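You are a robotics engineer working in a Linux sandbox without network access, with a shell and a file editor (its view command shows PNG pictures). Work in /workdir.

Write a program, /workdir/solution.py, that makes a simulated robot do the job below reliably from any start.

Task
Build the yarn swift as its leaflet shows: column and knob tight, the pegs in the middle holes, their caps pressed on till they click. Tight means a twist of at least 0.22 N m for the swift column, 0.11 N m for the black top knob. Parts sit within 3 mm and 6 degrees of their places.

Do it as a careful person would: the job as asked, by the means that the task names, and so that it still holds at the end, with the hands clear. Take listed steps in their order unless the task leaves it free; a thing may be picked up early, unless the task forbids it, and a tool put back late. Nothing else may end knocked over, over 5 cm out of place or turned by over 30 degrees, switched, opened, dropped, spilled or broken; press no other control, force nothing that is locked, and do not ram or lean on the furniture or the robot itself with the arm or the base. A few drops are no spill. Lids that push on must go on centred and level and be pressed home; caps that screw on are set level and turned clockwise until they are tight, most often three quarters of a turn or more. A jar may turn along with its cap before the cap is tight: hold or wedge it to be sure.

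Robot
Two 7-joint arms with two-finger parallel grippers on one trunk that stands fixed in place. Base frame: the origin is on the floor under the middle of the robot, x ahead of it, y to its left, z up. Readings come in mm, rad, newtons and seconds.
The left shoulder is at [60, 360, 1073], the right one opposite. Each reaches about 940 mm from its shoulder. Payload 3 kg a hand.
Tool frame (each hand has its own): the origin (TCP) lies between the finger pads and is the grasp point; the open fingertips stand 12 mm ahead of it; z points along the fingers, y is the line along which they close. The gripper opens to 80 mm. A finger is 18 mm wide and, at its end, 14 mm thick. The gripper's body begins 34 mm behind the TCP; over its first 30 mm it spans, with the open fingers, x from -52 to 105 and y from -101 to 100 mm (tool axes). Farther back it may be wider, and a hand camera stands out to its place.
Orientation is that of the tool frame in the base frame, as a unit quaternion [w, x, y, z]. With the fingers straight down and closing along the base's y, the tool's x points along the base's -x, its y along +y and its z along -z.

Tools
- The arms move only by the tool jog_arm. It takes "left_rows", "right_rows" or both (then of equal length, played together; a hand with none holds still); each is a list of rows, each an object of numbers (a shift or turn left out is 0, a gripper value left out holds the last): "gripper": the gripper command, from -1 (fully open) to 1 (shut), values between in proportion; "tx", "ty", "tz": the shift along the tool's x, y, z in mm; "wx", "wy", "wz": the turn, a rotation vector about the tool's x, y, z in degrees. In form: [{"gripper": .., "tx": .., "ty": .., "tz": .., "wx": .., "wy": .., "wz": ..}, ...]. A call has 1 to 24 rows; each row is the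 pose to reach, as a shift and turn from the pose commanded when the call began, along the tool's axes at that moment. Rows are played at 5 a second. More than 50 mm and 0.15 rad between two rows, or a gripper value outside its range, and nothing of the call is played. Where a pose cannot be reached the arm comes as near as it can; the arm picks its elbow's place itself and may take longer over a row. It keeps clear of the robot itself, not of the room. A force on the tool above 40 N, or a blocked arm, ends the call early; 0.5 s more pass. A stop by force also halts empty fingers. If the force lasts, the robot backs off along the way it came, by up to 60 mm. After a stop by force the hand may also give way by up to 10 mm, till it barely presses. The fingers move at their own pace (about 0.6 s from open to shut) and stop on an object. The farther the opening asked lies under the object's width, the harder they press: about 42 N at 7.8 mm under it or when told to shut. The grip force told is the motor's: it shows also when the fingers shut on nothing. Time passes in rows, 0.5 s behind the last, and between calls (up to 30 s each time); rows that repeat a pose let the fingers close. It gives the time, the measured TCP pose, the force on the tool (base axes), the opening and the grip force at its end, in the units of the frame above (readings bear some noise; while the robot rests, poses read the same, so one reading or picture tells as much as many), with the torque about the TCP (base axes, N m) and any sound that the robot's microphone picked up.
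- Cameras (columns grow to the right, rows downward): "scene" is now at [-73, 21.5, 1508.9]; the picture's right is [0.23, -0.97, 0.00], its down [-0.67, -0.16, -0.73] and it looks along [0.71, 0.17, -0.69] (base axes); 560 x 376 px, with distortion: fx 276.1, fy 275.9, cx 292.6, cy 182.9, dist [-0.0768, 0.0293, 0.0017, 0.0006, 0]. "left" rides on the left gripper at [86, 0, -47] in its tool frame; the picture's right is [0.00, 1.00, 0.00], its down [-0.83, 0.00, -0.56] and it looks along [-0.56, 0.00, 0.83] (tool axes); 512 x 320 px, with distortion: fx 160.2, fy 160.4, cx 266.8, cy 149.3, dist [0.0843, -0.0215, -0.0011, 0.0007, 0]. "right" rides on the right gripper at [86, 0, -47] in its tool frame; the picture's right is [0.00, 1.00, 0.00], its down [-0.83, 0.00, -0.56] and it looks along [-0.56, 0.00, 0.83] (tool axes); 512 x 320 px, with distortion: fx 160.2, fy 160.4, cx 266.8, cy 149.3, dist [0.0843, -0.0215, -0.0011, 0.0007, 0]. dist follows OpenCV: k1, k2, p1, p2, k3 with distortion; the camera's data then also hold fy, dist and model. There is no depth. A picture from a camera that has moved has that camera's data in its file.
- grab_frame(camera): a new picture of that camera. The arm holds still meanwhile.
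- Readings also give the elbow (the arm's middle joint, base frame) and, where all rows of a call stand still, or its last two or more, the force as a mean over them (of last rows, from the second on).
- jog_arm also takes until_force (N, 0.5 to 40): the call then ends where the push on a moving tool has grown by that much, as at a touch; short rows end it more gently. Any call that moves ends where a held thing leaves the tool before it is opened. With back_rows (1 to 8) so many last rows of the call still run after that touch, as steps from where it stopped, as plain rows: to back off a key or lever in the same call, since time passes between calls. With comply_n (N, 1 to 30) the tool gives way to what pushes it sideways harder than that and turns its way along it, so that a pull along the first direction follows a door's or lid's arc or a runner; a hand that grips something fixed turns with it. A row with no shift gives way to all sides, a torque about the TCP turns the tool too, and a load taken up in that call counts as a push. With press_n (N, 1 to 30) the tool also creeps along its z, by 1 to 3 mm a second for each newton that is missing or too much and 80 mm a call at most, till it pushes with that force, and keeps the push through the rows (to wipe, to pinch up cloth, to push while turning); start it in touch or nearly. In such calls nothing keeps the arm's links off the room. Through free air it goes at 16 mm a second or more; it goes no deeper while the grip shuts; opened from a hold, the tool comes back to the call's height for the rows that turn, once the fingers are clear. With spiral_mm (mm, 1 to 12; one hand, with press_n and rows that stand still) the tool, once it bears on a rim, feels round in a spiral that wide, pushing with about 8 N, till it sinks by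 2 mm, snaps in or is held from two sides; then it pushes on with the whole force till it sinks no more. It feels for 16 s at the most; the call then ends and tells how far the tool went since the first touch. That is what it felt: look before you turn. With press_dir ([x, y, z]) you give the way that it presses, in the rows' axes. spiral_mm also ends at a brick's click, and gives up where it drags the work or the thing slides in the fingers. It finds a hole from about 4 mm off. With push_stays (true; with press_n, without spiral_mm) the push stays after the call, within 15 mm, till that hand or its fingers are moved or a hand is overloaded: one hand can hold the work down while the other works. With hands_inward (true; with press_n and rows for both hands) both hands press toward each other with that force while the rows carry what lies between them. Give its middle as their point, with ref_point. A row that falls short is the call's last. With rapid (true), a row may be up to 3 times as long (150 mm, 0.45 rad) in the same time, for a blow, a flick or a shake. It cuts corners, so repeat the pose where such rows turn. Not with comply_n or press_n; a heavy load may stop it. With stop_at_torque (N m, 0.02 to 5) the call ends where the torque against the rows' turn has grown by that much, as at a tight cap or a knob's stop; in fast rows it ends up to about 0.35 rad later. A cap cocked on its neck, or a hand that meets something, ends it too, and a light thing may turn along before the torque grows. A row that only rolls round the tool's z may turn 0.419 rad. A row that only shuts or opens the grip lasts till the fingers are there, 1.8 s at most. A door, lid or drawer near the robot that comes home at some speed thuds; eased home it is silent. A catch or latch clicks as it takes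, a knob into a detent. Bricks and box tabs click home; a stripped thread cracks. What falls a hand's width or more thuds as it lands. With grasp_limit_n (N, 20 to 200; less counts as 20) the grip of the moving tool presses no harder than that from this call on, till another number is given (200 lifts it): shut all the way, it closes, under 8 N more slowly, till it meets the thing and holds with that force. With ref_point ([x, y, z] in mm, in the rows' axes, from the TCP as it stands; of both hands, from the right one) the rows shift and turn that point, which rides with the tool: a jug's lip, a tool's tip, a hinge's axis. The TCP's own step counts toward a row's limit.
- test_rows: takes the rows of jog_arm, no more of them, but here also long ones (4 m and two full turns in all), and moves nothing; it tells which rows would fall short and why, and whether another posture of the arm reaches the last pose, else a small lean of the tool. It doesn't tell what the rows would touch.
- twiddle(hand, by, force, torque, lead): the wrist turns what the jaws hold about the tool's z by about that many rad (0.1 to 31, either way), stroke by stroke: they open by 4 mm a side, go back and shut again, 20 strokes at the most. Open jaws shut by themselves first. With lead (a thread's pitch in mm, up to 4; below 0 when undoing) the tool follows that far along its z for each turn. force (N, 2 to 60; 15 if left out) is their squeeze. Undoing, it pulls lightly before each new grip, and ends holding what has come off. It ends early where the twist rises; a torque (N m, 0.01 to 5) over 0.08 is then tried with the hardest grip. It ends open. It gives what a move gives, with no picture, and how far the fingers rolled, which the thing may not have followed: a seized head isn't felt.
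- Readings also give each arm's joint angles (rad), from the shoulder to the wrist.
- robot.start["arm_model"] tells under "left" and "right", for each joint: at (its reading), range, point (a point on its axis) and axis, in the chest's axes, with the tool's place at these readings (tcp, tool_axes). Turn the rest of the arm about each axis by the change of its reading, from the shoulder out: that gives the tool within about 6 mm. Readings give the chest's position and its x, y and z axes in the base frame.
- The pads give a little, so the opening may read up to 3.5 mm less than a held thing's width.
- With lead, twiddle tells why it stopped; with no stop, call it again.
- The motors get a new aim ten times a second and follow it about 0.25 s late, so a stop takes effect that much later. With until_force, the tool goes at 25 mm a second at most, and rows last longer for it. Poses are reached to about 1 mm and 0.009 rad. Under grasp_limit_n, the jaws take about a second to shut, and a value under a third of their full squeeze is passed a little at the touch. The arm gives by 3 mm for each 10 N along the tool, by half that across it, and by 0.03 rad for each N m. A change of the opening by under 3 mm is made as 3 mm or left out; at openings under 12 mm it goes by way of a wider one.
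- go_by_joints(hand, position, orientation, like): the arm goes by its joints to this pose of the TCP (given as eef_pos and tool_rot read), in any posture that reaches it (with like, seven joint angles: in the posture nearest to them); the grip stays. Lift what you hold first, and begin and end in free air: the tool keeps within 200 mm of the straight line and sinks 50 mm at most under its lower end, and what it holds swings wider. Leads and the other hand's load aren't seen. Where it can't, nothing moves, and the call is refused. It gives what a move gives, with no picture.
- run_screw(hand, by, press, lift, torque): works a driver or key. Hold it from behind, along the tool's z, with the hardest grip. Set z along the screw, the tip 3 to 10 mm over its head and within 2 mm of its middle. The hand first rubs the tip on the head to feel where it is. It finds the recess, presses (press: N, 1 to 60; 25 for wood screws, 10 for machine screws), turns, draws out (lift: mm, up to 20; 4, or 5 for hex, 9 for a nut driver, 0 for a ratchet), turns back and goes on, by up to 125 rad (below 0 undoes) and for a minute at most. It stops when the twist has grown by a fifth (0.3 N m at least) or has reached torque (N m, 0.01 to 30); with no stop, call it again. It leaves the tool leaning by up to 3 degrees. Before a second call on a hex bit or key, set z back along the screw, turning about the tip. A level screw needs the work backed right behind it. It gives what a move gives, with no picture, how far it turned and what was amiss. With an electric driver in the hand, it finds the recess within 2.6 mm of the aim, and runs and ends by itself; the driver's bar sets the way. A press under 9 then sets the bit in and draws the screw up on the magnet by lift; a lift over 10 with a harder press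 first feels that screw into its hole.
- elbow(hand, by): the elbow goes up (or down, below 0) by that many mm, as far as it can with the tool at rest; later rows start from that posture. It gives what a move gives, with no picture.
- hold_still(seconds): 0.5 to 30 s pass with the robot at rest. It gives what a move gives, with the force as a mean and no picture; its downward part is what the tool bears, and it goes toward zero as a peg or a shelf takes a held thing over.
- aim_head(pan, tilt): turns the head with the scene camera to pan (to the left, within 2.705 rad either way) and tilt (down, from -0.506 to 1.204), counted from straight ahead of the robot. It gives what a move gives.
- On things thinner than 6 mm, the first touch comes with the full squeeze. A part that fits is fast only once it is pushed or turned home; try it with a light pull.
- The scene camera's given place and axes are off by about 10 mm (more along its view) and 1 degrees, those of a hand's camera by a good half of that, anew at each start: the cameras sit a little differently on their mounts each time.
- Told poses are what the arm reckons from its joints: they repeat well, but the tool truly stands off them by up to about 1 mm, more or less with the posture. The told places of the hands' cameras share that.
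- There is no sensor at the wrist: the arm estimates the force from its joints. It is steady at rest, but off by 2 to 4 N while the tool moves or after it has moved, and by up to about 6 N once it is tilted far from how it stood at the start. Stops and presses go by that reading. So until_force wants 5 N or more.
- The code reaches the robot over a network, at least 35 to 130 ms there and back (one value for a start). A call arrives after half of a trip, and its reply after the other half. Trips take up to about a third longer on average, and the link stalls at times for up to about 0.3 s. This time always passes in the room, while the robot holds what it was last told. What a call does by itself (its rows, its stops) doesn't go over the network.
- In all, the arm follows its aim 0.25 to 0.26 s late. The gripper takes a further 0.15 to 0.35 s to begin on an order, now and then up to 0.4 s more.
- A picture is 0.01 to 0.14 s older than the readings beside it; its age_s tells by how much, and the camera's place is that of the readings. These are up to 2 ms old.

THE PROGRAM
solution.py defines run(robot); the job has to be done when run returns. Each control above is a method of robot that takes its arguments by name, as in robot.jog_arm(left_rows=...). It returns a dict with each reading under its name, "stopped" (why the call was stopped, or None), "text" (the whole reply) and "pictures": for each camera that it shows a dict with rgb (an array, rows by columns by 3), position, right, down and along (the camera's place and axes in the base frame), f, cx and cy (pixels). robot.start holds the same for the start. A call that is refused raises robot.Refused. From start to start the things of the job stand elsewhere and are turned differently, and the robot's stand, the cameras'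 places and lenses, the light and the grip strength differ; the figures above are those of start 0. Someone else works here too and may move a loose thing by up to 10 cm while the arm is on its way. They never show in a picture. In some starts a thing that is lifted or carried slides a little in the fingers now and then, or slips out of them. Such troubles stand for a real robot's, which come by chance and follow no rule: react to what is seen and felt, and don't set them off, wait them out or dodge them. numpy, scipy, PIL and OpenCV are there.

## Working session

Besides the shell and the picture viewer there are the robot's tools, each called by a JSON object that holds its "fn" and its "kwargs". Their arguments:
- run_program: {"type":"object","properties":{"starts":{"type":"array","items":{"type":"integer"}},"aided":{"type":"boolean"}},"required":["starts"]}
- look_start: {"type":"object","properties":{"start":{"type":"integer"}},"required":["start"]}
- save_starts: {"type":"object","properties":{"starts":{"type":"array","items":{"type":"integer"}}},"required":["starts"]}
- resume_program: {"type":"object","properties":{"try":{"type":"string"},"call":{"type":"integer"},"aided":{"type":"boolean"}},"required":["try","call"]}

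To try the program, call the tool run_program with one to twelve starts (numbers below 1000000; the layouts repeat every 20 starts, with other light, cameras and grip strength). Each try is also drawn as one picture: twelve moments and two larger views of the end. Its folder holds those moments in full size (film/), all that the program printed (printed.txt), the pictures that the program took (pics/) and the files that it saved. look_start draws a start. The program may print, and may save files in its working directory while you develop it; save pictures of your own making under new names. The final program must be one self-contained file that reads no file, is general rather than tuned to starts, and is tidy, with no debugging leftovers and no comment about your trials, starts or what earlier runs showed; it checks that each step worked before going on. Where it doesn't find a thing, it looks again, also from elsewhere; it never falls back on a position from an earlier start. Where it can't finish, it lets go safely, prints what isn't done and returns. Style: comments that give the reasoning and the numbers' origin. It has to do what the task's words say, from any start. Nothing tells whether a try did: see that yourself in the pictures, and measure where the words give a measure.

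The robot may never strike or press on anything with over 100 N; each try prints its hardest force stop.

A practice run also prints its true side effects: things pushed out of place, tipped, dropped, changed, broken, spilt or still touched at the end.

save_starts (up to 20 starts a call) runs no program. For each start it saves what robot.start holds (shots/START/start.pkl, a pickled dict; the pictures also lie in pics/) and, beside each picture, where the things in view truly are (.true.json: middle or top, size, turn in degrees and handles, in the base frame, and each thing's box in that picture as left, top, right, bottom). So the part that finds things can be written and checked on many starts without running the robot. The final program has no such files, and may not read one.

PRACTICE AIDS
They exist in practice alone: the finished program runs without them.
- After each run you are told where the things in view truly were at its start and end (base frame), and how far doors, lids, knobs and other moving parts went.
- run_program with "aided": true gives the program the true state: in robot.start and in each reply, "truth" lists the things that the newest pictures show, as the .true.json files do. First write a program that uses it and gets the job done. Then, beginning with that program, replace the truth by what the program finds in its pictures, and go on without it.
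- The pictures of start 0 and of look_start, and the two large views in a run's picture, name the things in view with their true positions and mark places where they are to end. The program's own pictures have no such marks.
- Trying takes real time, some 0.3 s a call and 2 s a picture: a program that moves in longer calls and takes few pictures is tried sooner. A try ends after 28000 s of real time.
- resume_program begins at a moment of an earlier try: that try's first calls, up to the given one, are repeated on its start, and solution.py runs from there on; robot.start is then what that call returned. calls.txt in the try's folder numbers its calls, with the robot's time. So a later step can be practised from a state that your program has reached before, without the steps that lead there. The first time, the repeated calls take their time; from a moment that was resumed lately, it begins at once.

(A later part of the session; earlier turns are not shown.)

{"fn": "run_program", "kwargs": {"starts": [120,121,122,123,124,125,126,127,128,129], "aided": true}}

```text
start 120: the program ran to its end; ended at 90 s after 35 calls; force stops 0; side effects: none; picture: runs/024_start120/film.png
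truly, at the start (base frame, mm): studded swift foot middle [769.0, 238.0, 762.0], turned -93.0 degrees; cross foot middle [708.0, 55.0, 756.0], turned -3.0 degrees; white bearing ring middle [684.0, 258.0, 748.0], turned 171.0 degrees; brass washer middle [853.0, 336.0, 747.0], turned -160.0 degrees; pale swift arm middle [757.0, 399.0, 755.0], turned -1.0 degrees; dark swift arm middle [785.0, 500.0, 755.0], turned -2.0 degrees; skein peg middle [630.0, -11.0, 791.0], turned -90.0 degrees; skein peg middle [672.0, -11.0, 791.0], turned -90.0 degrees; skein peg middle [714.0, -11.0, 791.0], turned -90.0 degrees; skein peg middle [756.0, -11.0, 791.0], turned -90.0 degrees; swift column middle [849.0, 219.0, 785.0], turned -177.0 degrees; black top knob middle [853.0, 124.0, 757.0], turned 175.0 degrees; green peg cap middle [630.0, -67.0, 754.0], turned -38.0 degrees; green peg cap middle [752.0, -55.0, 754.0], turned -97.0 degrees; green peg cap middle [866.0, -49.0, 754.0], turned -98.0 degrees; green peg cap middle [895.0, 64.0, 754.0], turned 88.0 degrees
truly, at the end (base frame, mm): studded swift foot middle [769.0, 238.0, 762.0], turned -93.0 degrees; cross foot middle [708.0, 55.0, 756.0], turned -3.0 degrees; white bearing ring middle [684.0, 258.0, 748.0], turned 171.0 degrees; brass washer middle [853.0, 336.0, 747.0], turned -160.0 degrees; pale swift arm middle [757.0, 399.0, 755.0], turned -1.0 degrees; dark swift arm middle [785.0, 500.0, 755.0], turned -2.0 degrees; skein peg middle [630.0, -11.0, 791.0], turned -90.0 degrees; skein peg middle [672.0, -11.0, 791.0], turned -90.0 degrees; skein peg middle [714.0, -11.0, 791.0], turned -90.0 degrees; skein peg middle [756.0, -11.0, 791.0], turned -90.0 degrees; swift column middle [849.0, 219.0,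 785.0], turned -177.0 degrees; black top knob middle [853.0, 124.0, 757.0], turned 175.0 degrees; green peg cap middle [630.0, -67.0, 754.0], turned -38.0 degrees; green peg cap middle [752.0, -55.0, 754.0], turned -97.0 degrees; green peg cap middle [866.0, -49.0, 754.0], turned -98.0 degrees; green peg cap middle [895.0, 64.0, 754.0], turned 88.0 degrees

start 121: the program ran to its end; ended at 90 s after 35 calls; force stops 0; side effects: none; picture: runs/024_start121/film.png
truly, at the start (base frame, mm): studded swift foot middle [696.0, 176.0, 762.0], turned -91.0 degrees; cross foot middle [674.0, 4.0, 756.0], turned -4.0 degrees; white bearing ring middle [822.0, 254.0, 748.0], turned 108.0 degrees; brass washer middle [759.0, 295.0, 747.0], turned 153.0 degrees; pale swift arm middle [710.0, 351.0, 755.0], turned 3.0 degrees; dark swift arm middle [700.0, 450.0, 755.0], turned 4.0 degrees; skein peg middle [582.0, -57.0, 791.0], turned -90.0 degrees; skein peg middle [624.0, -57.0, 791.0], turned -90.0 degrees; skein peg middle [666.0, -57.0, 791.0], turned -90.0 degrees; skein peg middle [708.0, -57.0, 791.0], turned -90.0 degrees; swift column middle [843.0, -74.0, 785.0], turned -160.0 degrees; black top knob middle [793.0, 94.0, 757.0], turned -171.0 degrees; green peg cap middle [582.0, -117.0, 754.0], turned -46.0 degrees; green peg cap middle [640.0, -115.0, 754.0], turned -100.0 degrees; green peg cap middle [781.0, -65.0, 754.0], turned 30.0 degrees; green peg cap middle [899.0, -86.0, 754.0], turned 94.0 degrees
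truly, at the end (base frame, mm): studded swift foot middle [696.0, 176.0, 762.0], turned -91.0 degrees; cross foot middle [674.0, 4.0, 756.0], turned -4.0 degrees; white bearing ring middle [822.0, 254.0, 748.0], turned 108.0 degrees; brass washer middle [759.0, 295.0, 747.0], turned 153.0 degrees; pale swift arm middle [710.0, 351.0, 755.0], turned 3.0 degrees; dark swift arm middle [700.0, 450.0, 755.0], turned 4.0 degrees; skein peg middle [582.0, -57.0, 791.0], turned -90.0 degrees; skein peg middle [624.0, -57.0, 791.0], turned -90.0 degrees; skein peg middle [666.0, -57.0, 791.0], turned -90.0 degrees; skein peg middle [708.0, -57.0, 791.0], turned -90.0 degrees; swift column middle [843.0, -74.0, 785.0], turned -160.0 degrees; black top knob middle [793.0, 94.0, 757.0], turned -171.0 degrees; green peg cap middle [582.0, -117.0, 754.0], turned -46.0 degrees; green peg cap middle [640.0, -115.0, 754.0], turned -100.0 degrees; green peg cap middle [781.0, -65.0, 754.0], turned 30.0 degrees; black end cap middle [548.0, 573.0, 751.0], turned -90.0 degrees

start 122: the program ran to its end; ended at 89 s after 35 calls; force stops 0; side effects: none; picture: runs/024_start122/film.png
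truly, at the start (base frame, mm): studded swift foot middle [818.0, 260.0, 762.0], turned -110.0 degrees; cross foot middle [695.0, 108.0, 756.0], turned -97.0 degrees; white bearing ring middle [650.0, 331.0, 748.0], turned 20.0 degrees; brass washer middle [626.0, 130.0, 747.0], turned 121.0 degrees; pale swift arm middle [729.0, 461.0, 755.0], turned 2.0 degrees; dark swift arm middle [765.0, 410.0, 755.0], turned 0.0 degrees; skein peg middle [627.0, -49.0, 791.0], turned -94.0 degrees; skein peg middle [669.0, -52.0, 791.0], turned -94.0 degrees; skein peg middle [711.0, -55.0, 791.0], turned -94.0 degrees; skein peg middle [753.0, -58.0, 791.0], turned -94.0 degrees; swift column middle [867.0, 70.0, 785.0], turned -131.0 degrees; black top knob middle [909.0, -101.0, 757.0], turned -96.0 degrees; green peg cap middle [604.0, -136.0, 754.0], turned -177.0 degrees; green peg cap middle [784.0, -106.0, 754.0], turned -113.0 degrees; green peg cap middle [856.0, -137.0, 754.0], turned 0.0 degrees; green peg cap middle [771.0, 2.0, 754.0], turned 2.0 degrees
truly, at the end (base frame, mm): studded swift foot middle [818.0, 260.0, 762.0], turned -110.0 degrees; cross foot middle [695.0, 108.0, 756.0], turned -97.0 degrees; white bearing ring middle [650.0, 331.0, 748.0], turned 20.0 degrees; brass washer middle [626.0, 130.0, 747.0], turned 121.0 degrees; pale swift arm middle [729.0, 461.0, 755.0], turned 2.0 degrees; dark swift arm middle [765.0, 410.0, 755.0], turned 0.0 degrees; skein peg middle [627.0, -49.0, 791.0], turned -94.0 degrees; skein peg middle [669.0, -52.0, 791.0], turned -94.0 degrees; skein peg middle [711.0, -55.0, 791.0], turned -94.0 degrees; skein peg middle [753.0, -58.0, 791.0], turned -94.0 degrees; swift column middle [867.0, 70.0, 785.0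], turned -131.0 degrees; black top knob middle [909.0, -101.0, 757.0], turned -96.0 degrees; green peg cap middle [604.0, -136.0, 754.0], turned -177.0 degrees; green peg cap middle [784.0, -106.0, 754.0], turned -113.0 degrees; green peg cap middle [771.0, 2.0, 754.0], turned 2.0 degrees; black end cap middle [598.0, 573.0, 751.0], turned -90.0 degrees

start 123: the program ran to its end; ended at 91 s after 36 calls; force stops 0; side effects: none; picture: runs/024_start123/film.png
truly, at the start (base frame, mm): studded swift foot middle [729.0, 203.0, 762.0], turned -86.0 degrees; cross foot middle [708.0, -2.0, 756.0], turned -2.0 degrees; white bearing ring middle [617.0, 270.0, 748.0], turned -38.0 degrees; brass washer middle [593.0, 113.0, 747.0], turned 156.0 degrees; pale swift arm middle [689.0, 362.0, 755.0], turned -180.0 degrees; dark swift arm middle [695.0, 424.0, 755.0], turned -5.0 degrees; skein peg middle [582.0, -57.0, 791.0], turned -90.0 degrees; skein peg middle [624.0, -57.0, 791.0], turned -90.0 degrees; skein peg middle [666.0, -57.0, 791.0], turned -90.0 degrees; skein peg middle [708.0, -57.0, 791.0], turned -90.0 degrees; swift column middle [911.0, -107.0, 785.0], turned 27.0 degrees; black top knob middle [830.0, 108.0, 757.0], turned 169.0 degrees; green peg cap middle [669.0, 92.0, 754.0], turned 117.0 degrees; green peg cap middle [561.0, -111.0, 754.0], turned -91.0 degrees; green peg cap middle [654.0, -108.0, 754.0], turned 84.0 degrees; green peg cap middle [788.0, -125.0, 754.0], turned -174.0 degrees
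truly, at the end (base frame, mm): studded swift foot middle [729.0, 203.0, 762.0], turned -86.0 degrees; cross foot middle [708.0, -2.0, 756.0], turned -2.0 degrees; white bearing ring middle [617.0, 270.0, 748.0], turned -38.0 degrees; brass washer middle [593.0, 113.0, 747.0], turned 156.0 degrees; pale swift arm middle [689.0, 362.0, 755.0], turned -180.0 degrees; dark swift arm middle [695.0, 424.0, 755.0], turned -5.0 degrees; skein peg middle [582.0, -57.0, 791.0], turned -90.0 degrees; skein peg middle [624.0, -57.0, 791.0], turned -90.0 degrees; skein peg middle [666.0, -57.0, 791.0], turned -90.0 degrees; skein peg middle [708.0, -57.0, 791.0], turned -90.0 degrees; swift column middle [911.0, -107.0, 785.0], turned 27.0 degrees; black top knob middle [830.0, 108.0, 757.0], turned 169.0 degrees; green peg cap middle [669.0, 92.0, 754.0], turned 117.0 degrees; green peg cap middle [561.0, -111.0, 754.0], turned -91.0 degrees; green peg cap middle [654.0, -108.0, 754.0], turned 84.0 degrees; green peg cap middle [788.0, -125.0, 754.0], turned -174.0 degrees

start 124: the program ran to its end; ended at 93 s after 35 calls; force stops 0; side effects: none; picture: runs/024_start124/film.png
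truly, at the start (base frame, mm): studded swift foot middle [631.0, 14.0, 762.0], turned 176.0 degrees; cross foot middle [477.0, -50.0, 756.0], turned -43.0 degrees; white bearing ring middle [768.0, 234.0, 748.0], turned 56.0 degrees; brass washer middle [814.0, 205.0, 747.0], turned 65.0 degrees; pale swift arm middle [718.0, 131.0, 755.0], turned -45.0 degrees; dark swift arm middle [760.0, 173.0, 755.0], turned -45.0 degrees; skein peg middle [369.0, -48.0, 791.0], turned -137.0 degrees; skein peg middle [398.0, -79.0, 791.0], turned -137.0 degrees; skein peg middle [426.0, -110.0, 791.0], turned -137.0 degrees; skein peg middle [455.0, -141.0, 791.0], turned -137.0 degrees; swift column middle [413.0, -178.0, 785.0], turned 9.0 degrees; black top knob middle [465.0, -228.0, 757.0], turned 62.0 degrees; green peg cap middle [289.0, -112.0, 754.0], turned 61.0 degrees; green peg cap middle [339.0, -156.0, 754.0], turned 154.0 degrees; green peg cap middle [498.0, -315.0, 754.0], turned 59.0 degrees; green peg cap middle [581.0, -184.0, 754.0], turned -105.0 degrees
truly, at the end (base frame, mm): studded swift foot middle [631.0, 14.0, 762.0], turned 176.0 degrees; cross foot middle [477.0, -50.0, 756.0], turned -43.0 degrees; white bearing ring middle [768.0, 234.0, 748.0], turned 56.0 degrees; brass washer middle [814.0, 205.0, 747.0], turned 65.0 degrees; pale swift arm middle [718.0, 131.0, 755.0], turned -45.0 degrees; dark swift arm middle [760.0, 173.0, 755.0], turned -45.0 degrees; skein peg middle [369.0, -48.0, 791.0], turned -137.0 degrees; skein peg middle [398.0, -79.0, 791.0], turned -137.0 degrees; skein peg middle [426.0, -110.0, 791.0], turned -137.0 degrees; skein peg middle [455.0, -141.0, 791.0], turned -137.0 degrees; swift column middle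 [413.0, -178.0, 785.0], turned 9.0 degrees; black top knob middle [465.0, -228.0, 757.0], turned 62.0 degrees; green peg cap middle [289.0, -112.0, 754.0], turned 61.0 degrees; green peg cap middle [339.0, -156.0, 754.0], turned 154.0 degrees; green peg cap middle [498.0, -315.0, 754.0], turned 59.0 degrees; green peg cap middle [581.0, -184.0, 754.0], turned -105.0 degrees

start 125: the program ran to its end; ended at 87 s after 31 calls; force stops 0; side effects: none; picture: runs/024_start125/film.png
truly, at the start (base frame, mm): studded swift foot middle [685.0, 63.0, 762.0], turned -179.0 degrees; cross foot middle [676.0, -90.0, 756.0], turned 25.0 degrees; white bearing ring middle [716.0, 122.0, 748.0], turned 158.0 degrees; brass washer middle [637.0, 142.0, 747.0], turned 4.0 degrees; pale swift arm middle [715.0, 200.0, 755.0], turned 0.0 degrees; dark swift arm middle [790.0, 300.0, 755.0], turned 5.0 degrees; skein peg middle [581.0, -190.0, 791.0], turned -95.0 degrees; skein peg middle [622.0, -194.0, 791.0], turned -95.0 degrees; skein peg middle [664.0, -198.0, 791.0], turned -95.0 degrees; skein peg middle [706.0, -202.0, 791.0], turned -95.0 degrees; swift column middle [789.0, -196.0, 785.0], turned 123.0 degrees; black top knob middle [895.0, -214.0, 757.0], turned -157.0 degrees; green peg cap middle [589.0, -294.0, 754.0], turned -51.0 degrees; green peg cap middle [656.0, -273.0, 754.0], turned 174.0 degrees; green peg cap middle [733.0, -286.0, 754.0], turned -170.0 degrees; green peg cap middle [844.0, -40.0, 754.0], turned 131.0 degrees
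truly, at the end (base frame, mm): studded swift foot middle [685.0, 63.0, 762.0], turned -179.0 degrees; cross foot middle [676.0, -90.0, 756.0], turned 25.0 degrees; white bearing ring middle [716.0, 122.0, 748.0], turned 158.0 degrees; brass washer middle [637.0, 142.0, 747.0], turned 4.0 degrees; pale swift arm middle [715.0, 200.0, 755.0], turned 0.0 degrees; dark swift arm middle [790.0, 300.0, 755.0], turned 5.0 degrees; skein peg middle [581.0, -190.0, 791.0], turned -95.0 degrees; skein peg middle [622.0, -194.0, 791.0], turned -95.0 degrees; skein peg middle [664.0, -198.0, 791.0], turned -95.0 degrees; skein peg middle [706.0, -202.0, 791.0], turned -95.0 degrees; swift column middle [789.0, -196.0, 785.0], turned 123.0 degrees; black top knob middle [895.0, -214.0, 757.0], turned -157.0 degrees; green peg cap middle [589.0, -294.0, 754.0], turned -51.0 degrees; green peg cap middle [656.0, -273.0, 754.0], turned 174.0 degrees; green peg cap middle [733.0, -286.0, 754.0], turned -170.0 degrees; green peg cap middle [844.0, -40.0, 754.0], turned 131.0 degrees

start 126: the program ran to its end; ended at 93 s after 35 calls; force stops 0; side effects: none; picture: runs/024_start126/film.png
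truly, at the start (base frame, mm): studded swift foot middle [621.0, 244.0, 762.0], turned -112.0 degrees; cross foot middle [651.0, 46.0, 756.0], turned 2.0 degrees; white bearing ring middle [751.0, 173.0, 748.0], turned 9.0 degrees; brass washer middle [523.0, 150.0, 747.0], turned -179.0 degrees; pale swift arm middle [665.0, 400.0, 755.0], turned 0.0 degrees; dark swift arm middle [648.0, 452.0, 755.0], turned -4.0 degrees; skein peg middle [532.0, -7.0, 791.0], turned -90.0 degrees; skein peg middle [574.0, -7.0, 791.0], turned -90.0 degrees; skein peg middle [616.0, -7.0, 791.0], turned -90.0 degrees; skein peg middle [658.0, -7.0, 791.0], turned -90.0 degrees; swift column middle [786.0, 314.0, 785.0], turned -133.0 degrees; black top knob middle [758.0, 235.0, 757.0], turned -28.0 degrees; green peg cap middle [517.0, 228.0, 754.0], turned -42.0 degrees; green peg cap middle [516.0, -65.0, 754.0], turned -82.0 degrees; green peg cap middle [769.0, -74.0, 754.0], turned 59.0 degrees; green peg cap middle [818.0, -96.0, 754.0], turned -134.0 degrees
truly, at the end (base frame, mm): studded swift foot middle [621.0, 244.0, 762.0], turned -112.0 degrees; cross foot middle [651.0, 46.0, 756.0], turned 2.0 degrees; white bearing ring middle [751.0, 173.0, 748.0], turned 9.0 degrees; brass washer middle [523.0, 150.0, 747.0], turned -179.0 degrees; pale swift arm middle [665.0, 400.0, 755.0], turned 0.0 degrees; dark swift arm middle [648.0, 452.0, 755.0], turned -4.0 degrees; skein peg middle [532.0, -7.0, 791.0], turned -90.0 degrees; skein peg middle [574.0, -7.0, 791.0], turned -90.0 degrees; skein peg middle [616.0, -7.0, 791.0], turned -90.0 degrees; skein peg middle [658.0, -7.0, 791.0], turned -90.0 degrees; swift column middle [786.0, 314.0, 785.0], turned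 -133.0 degrees; black top knob middle [758.0, 235.0, 757.0], turned -28.0 degrees; green peg cap middle [517.0, 228.0, 754.0], turned -42.0 degrees; green peg cap middle [516.0, -65.0, 754.0], turned -82.0 degrees; green peg cap middle [769.0, -74.0, 754.0], turned 59.0 degrees; green peg cap middle [818.0, -96.0, 754.0], turned -134.0 degrees

start 127: the program ran to its end; ended at 91 s after 35 calls; force stops 0; side effects: none; picture: runs/024_start127/film.png
truly, at the start (base frame, mm): studded swift foot middle [614.0, 221.0, 762.0], turned -168.0 degrees; cross foot middle [603.0, 99.0, 756.0], turned 18.0 degrees; white bearing ring middle [615.0, 311.0, 748.0], turned 94.0 degrees; brass washer middle [537.0, 314.0, 747.0], turned 134.0 degrees; pale swift arm middle [654.0, 404.0, 755.0], turned -2.0 degrees; dark swift arm middle [749.0, 479.0, 755.0], turned 6.0 degrees; skein peg middle [548.0, -1.0, 791.0], turned -110.0 degrees; skein peg middle [587.0, -15.0, 791.0], turned -110.0 degrees; skein peg middle [627.0, -30.0, 791.0], turned -110.0 degrees; skein peg middle [666.0, -44.0, 791.0], turned -110.0 degrees; swift column middle [784.0, 141.0, 785.0], turned -132.0 degrees; black top knob middle [885.0, -29.0, 757.0], turned -117.0 degrees; green peg cap middle [485.0, -86.0, 754.0], turned -129.0 degrees; green peg cap middle [656.0, -100.0, 754.0], turned 86.0 degrees; green peg cap middle [784.0, 49.0, 754.0], turned 138.0 degrees; green peg cap middle [724.0, -90.0, 754.0], turned -37.0 degrees
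truly, at the end (base frame, mm): studded swift foot middle [614.0, 221.0, 762.0], turned -168.0 degrees; cross foot middle [603.0, 99.0, 756.0], turned 18.0 degrees; white bearing ring middle [615.0, 311.0, 748.0], turned 94.0 degrees; brass washer middle [537.0, 314.0, 747.0], turned 134.0 degrees; pale swift arm middle [654.0, 404.0, 755.0], turned -2.0 degrees; dark swift arm middle [749.0, 479.0, 755.0], turned 6.0 degrees; skein peg middle [548.0, -1.0, 791.0], turned -110.0 degrees; skein peg middle [587.0, -15.0, 791.0], turned -110.0 degrees; skein peg middle [627.0, -30.0, 791.0], turned -110.0 degrees; skein peg middle [666.0, -44.0, 791.0], turned -110.0 degrees; swift column middle [784.0, 141.0, 785.0], turned -132.0 degrees; black top knob middle [885.0, -29.0, 757.0], turned -117.0 degrees; green peg cap middle [485.0, -86.0, 754.0], turned -129.0 degrees; green peg cap middle [656.0, -100.0, 754.0], turned 86.0 degrees; green peg cap middle [784.0, 49.0, 754.0], turned 138.0 degrees; green peg cap middle [724.0, -90.0, 754.0], turned -37.0 degrees

start 128: the program ran to its end; ended at 91 s after 35 calls; force stops 0; side effects: none; picture: runs/024_start128/film.png
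truly, at the start (base frame, mm): studded swift foot middle [760.0, 73.0, 762.0], turned -138.0 degrees; cross foot middle [634.0, -41.0, 756.0], turned -46.0 degrees; white bearing ring middle [674.0, 153.0, 748.0], turned 137.0 degrees; brass washer middle [634.0, 190.0, 747.0], turned -159.0 degrees; pale swift arm middle [867.0, 212.0, 755.0], turned -46.0 degrees; dark swift arm middle [930.0, 266.0, 755.0], turned -34.0 degrees; skein peg middle [503.0, -9.0, 791.0], turned -130.0 degrees; skein peg middle [535.0, -36.0, 791.0], turned -130.0 degrees; skein peg middle [568.0, -63.0, 791.0], turned -130.0 degrees; skein peg middle [600.0, -90.0, 791.0], turned -130.0 degrees; swift column middle [717.0, -261.0, 785.0], turned -154.0 degrees; black top knob middle [542.0, -167.0, 757.0], turned 67.0 degrees; green peg cap middle [582.0, 104.0, 754.0], turned 91.0 degrees; green peg cap middle [430.0, -3.0, 754.0], turned -164.0 degrees; green peg cap middle [754.0, -21.0, 754.0], turned -10.0 degrees; green peg cap middle [660.0, -165.0, 754.0], turned 19.0 degrees
truly, at the end (base frame, mm): studded swift foot middle [760.0, 73.0, 762.0], turned -138.0 degrees; cross foot middle [634.0, -41.0, 756.0], turned -46.0 degrees; white bearing ring middle [674.0, 153.0, 748.0], turned 137.0 degrees; brass washer middle [634.0, 190.0, 747.0], turned -159.0 degrees; pale swift arm middle [867.0, 212.0, 755.0], turned -46.0 degrees; dark swift arm middle [930.0, 266.0, 755.0], turned -34.0 degrees; skein peg middle [503.0, -9.0, 791.0], turned -130.0 degrees; skein peg middle [535.0, -36.0, 791.0], turned -130.0 degrees; skein peg middle [568.0, -63.0, 791.0], turned -130.0 degrees; skein peg middle [600.0, -90.0, 791.0], turned -130.0 degrees; swift column middle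 [717.0, -261.0, 785.0], turned -154.0 degrees; black top knob middle [542.0, -167.0, 757.0], turned 67.0 degrees; green peg cap middle [582.0, 104.0, 754.0], turned 91.0 degrees; green peg cap middle [430.0, -3.0, 754.0], turned -164.0 degrees; green peg cap middle [754.0, -21.0, 754.0], turned -10.0 degrees; green peg cap middle [660.0, -165.0, 754.0], turned 19.0 degrees

start 129: the program ran to its end; ended at 90 s after 35 calls; force stops 0; side effects: none; picture: runs/024_start129/film.png
truly, at the start (base frame, mm): studded swift foot middle [647.0, 127.0, 762.0], turned 37.0 degrees; cross foot middle [738.0, -89.0, 756.0], turned -2.0 degrees; white bearing ring middle [825.0, 112.0, 748.0], turned 162.0 degrees; brass washer middle [817.0, 185.0, 747.0], turned -150.0 degrees; pale swift arm middle [710.0, 252.0, 755.0], turned 0.0 degrees; dark swift arm middle [704.0, 322.0, 755.0], turned -9.0 degrees; skein peg middle [613.0, -185.0, 791.0], turned -75.0 degrees; skein peg middle [654.0, -174.0, 791.0], turned -75.0 degrees; skein peg middle [694.0, -163.0, 791.0], turned -75.0 degrees; skein peg middle [735.0, -152.0, 791.0], turned -75.0 degrees; swift column middle [747.0, -7.0, 785.0], turned -81.0 degrees; black top knob middle [812.0, -151.0, 757.0], turned 70.0 degrees; green peg cap middle [595.0, -37.0, 754.0], turned -15.0 degrees; green peg cap middle [653.0, -239.0, 754.0], turned 83.0 degrees; green peg cap middle [929.0, -205.0, 754.0], turned 96.0 degrees; green peg cap middle [858.0, -229.0, 754.0], turned -119.0 degrees
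truly, at the end (base frame, mm): studded swift foot middle [647.0, 127.0, 762.0], turned 37.0 degrees; cross foot middle [738.0, -89.0, 756.0], turned -2.0 degrees; white bearing ring middle [825.0, 112.0, 748.0], turned 162.0 degrees; brass washer middle [817.0, 185.0, 747.0], turned -150.0 degrees; pale swift arm middle [710.0, 252.0, 755.0], turned 0.0 degrees; dark swift arm middle [704.0, 322.0, 755.0], turned -9.0 degrees; skein peg middle [613.0, -185.0, 791.0], turned -75.0 degrees; skein peg middle [654.0, -174.0, 791.0], turned -75.0 degrees; skein peg middle [694.0, -163.0, 791.0], turned -75.0 degrees; skein peg middle [735.0, -152.0, 791.0], turned -75.0 degrees; swift column middle [747.0, -7.0, 785.0], turned -81.0 degrees; black top knob middle [812.0, -151.0, 757.0], turned 70.0 degrees; green peg cap middle [595.0, -37.0, 754.0], turned -15.0 degrees; green peg cap middle [653.0, -239.0, 754.0], turned 83.0 degrees; green peg cap middle [929.0, -205.0, 754.0], turned 96.0 degrees; green peg cap middle [858.0, -229.0, 754.0], turned -119.0 degrees
```

```bash
cd /workdir; for d in runs/024_*; do echo $d; cat $d/out.txt; done
```

```text
runs/024_start120
bench [ 565.31 -124.86] 0.08458325498399312 [371.77 351.01] [-0.01 12.73 -0.11] 14 missing ['pale arm', 'brass washer']
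[  5.34   0.19 -11.27   0.04  -0.44  -0.5 ] [-0.77 -2.48 -3.55  0.15  0.22  0.38]
cro 0.8 dar 0.8 stu 0.7 peg -1.0 peg 1.0 peg 1.0 peg 1.1 peg 1.1 whi 0.9 bla 0.5 gre 1.1 gre 0.1 gre 0.4 gre 0.4 col 0.3
end 126.71840119361877 89.6
runs/024_start121
bench [ 514.79 -174.62] -0.0055559222235303084 [370.62 349.21] [ 0.   12.89  0.01] 14 missing []
[-2.87  1.38  1.39 -0.79  0.27 -0.24] [-1.8  -0.9  -1.53 -0.23  0.26  0.43]
cro 0.3 dar 1.5 stu 0.3 pal 1.1 peg -1.0 peg 0.7 peg 0.5 peg 1.1 peg 1.1 whi 0.4 bra 0.8 bla 0.5 gre 0.8 col 0.6 gre 0.5 gre 1.1 gre 0.4
end 126.04902982711792 90.1
runs/024_start122
bench [ 565.61 -185.24] 2.161145425331154 [370.51 351.05] [-0.   13.28 -0.01] 14 missing []
[-4.93  2.94  1.25 -0.09 -0.2  -0.63] [-1.08 -0.98  0.98  0.02 -0.05 -0.15]
stu 0.7 dar 0.2 cro 0.2 pal 1.0 peg -1.0 peg 0.7 peg 0.7 peg 0.6 peg 0.6 bla 0.5 whi 1.3 gre 0.7 bra 0.7 gre 1.0 col 0.1 gre 0.3 gre 1.5
end 124.98342943191528 89.0
runs/024_start123
bench [ 515.08 -175.88] -0.0013151289356490537 [370.54 350.68] [-0.03 13.42 -0.11] 14 missing []
[ 8.84  2.39 -3.55 -0.36  0.06 -0.32] [-0.32 -0.96 -2.38 -0.72 -0.36  0.51]
cro 0.1 stu 0.4 pal 0.7 dar 0.5 peg -1.0 peg 0.2 peg 0.3 peg 0.6 peg 0.5 whi 0.1 bla 0.2 gre 0.9 bra 0.8 gre 0.2 gre 0.3 col 1.3 gre 0.4
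end 133.09122562408447 90.7
runs/024_start124
bench [205.18 -97.95] -45.1406922061102 [371.73 350.52] [ 0.   12.9   0.03] 14 missing []
[-4.79  6.48  7.34 -0.3  -0.31  0.41] [-0.59 -1.57 -4.04  0.44  0.33 -0.23]
cro 1.5 stu 1.9 dar 2.8 pal 59.3 peg -1.0 peg 0.3 peg 0.8 peg 0.5 peg 0.9 gre 1.2 whi 3.6 gre 0.9 bra 3.4 gre 0.9 bla 0.2 gre 0.8 col 0.6
end 140.5077624320984 93.2
runs/024_start125
bench [ 139.39 -321.11] -0.6452103730125496 [370.86 347.9 ] [-0.06 11.02 -0.75] 12 missing ['cross foot', 'studded foot', 'pale arm', 'dark arm', 'peg rack', 'column', 'black knob', 'white ring', 'brass washer', 'green cap', 'green cap']
[ 12.99  18.31 -14.93  -3.89  -0.62  -1.73] [11.56  6.48  8.69 -0.21 -1.01  1.47]
gre 14.7 gre 15.4
end 98.75172090530396 86.8
runs/024_start126
bench [ 465.68 -125.3 ] 0.051402202850357626 [372.11 350.03] [ 0.   12.86 -0.02] 14 missing []
[-0.08  2.21 -1.59 -0.31  0.59  0.04] [-0.39 -4.41 -0.36 -0.56  0.14 -0.45]
cro 0.9 stu 0.2 dar 0.3 pal 0.4 peg -1.0 peg 0.8 peg 1.0 peg 0.7 peg 0.6 whi 1.1 bla 1.2 gre 0.8 bra 1.4 gre 1.5 col 0.9 gre 1.1 gre 0.8
end 134.38325667381287 93.1
runs/024_start127
bench [ 464.3  -125.36] -0.06652050318289163 [371.11 350.35] [-0.   13.01  0.09] 14 missing []
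[ 2.48 -1.73 -4.06 -0.71  0.34 -0.33] [-0.94  3.75 -4.15  0.04  0.16 -0.28]
cro 1.0 dar 2.6 pal 1.2 stu 0.9 peg -1.0 peg 1.2 peg 1.1 peg 0.9 peg 0.7 whi 1.6 bra 1.6 gre 0.6 bla 1.0 gre 0.7 gre 0.9 col 0.9 gre 2.1
end 120.65642499923706 90.9
runs/024_start128
bench [346.37 -27.6 ] -45.05343738380216 [371.37 350.3 ] [-0.   12.96 -0.12] 14 missing []
[-4.95 -4.03  6.65 -0.63  0.97  0.25] [-5.38 -0.25 -4.56 -0.7  -0.07 -0.22]
dar 0.7 pal 0.4 cro 0.3 stu 0.5 peg -1.0 peg 0.2 peg 0.7 peg 0.9 peg 0.8 whi 0.7 gre 1.3 bra 0.8 bla 0.9 gre 0.7 col 0.8 gre 0.4 gre 0.7
end 120.04576420783997 90.9
runs/024_start129
bench [ 514.95 -275.1 ] 0.019701927510531726 [372.65 350.65] [-0.01 13.18 -0.13] 14 missing []
[ 9.71  3.86 -6.84 -0.65  0.36  0.14] [ 4.84  1.55 -0.38  0.54 -0.34  0.34]
cro 0.9 dar 1.2 stu 1.1 pal 229.4 peg -1.0 peg 0.9 peg 1.1 peg 1.4 peg 0.7 bra 0.5 bla 0.3 gre 0.5 whi 1.2 gre 1.0 col 1.0 gre 1.0 gre 0.6
end 133.28767919540405 90.4
```

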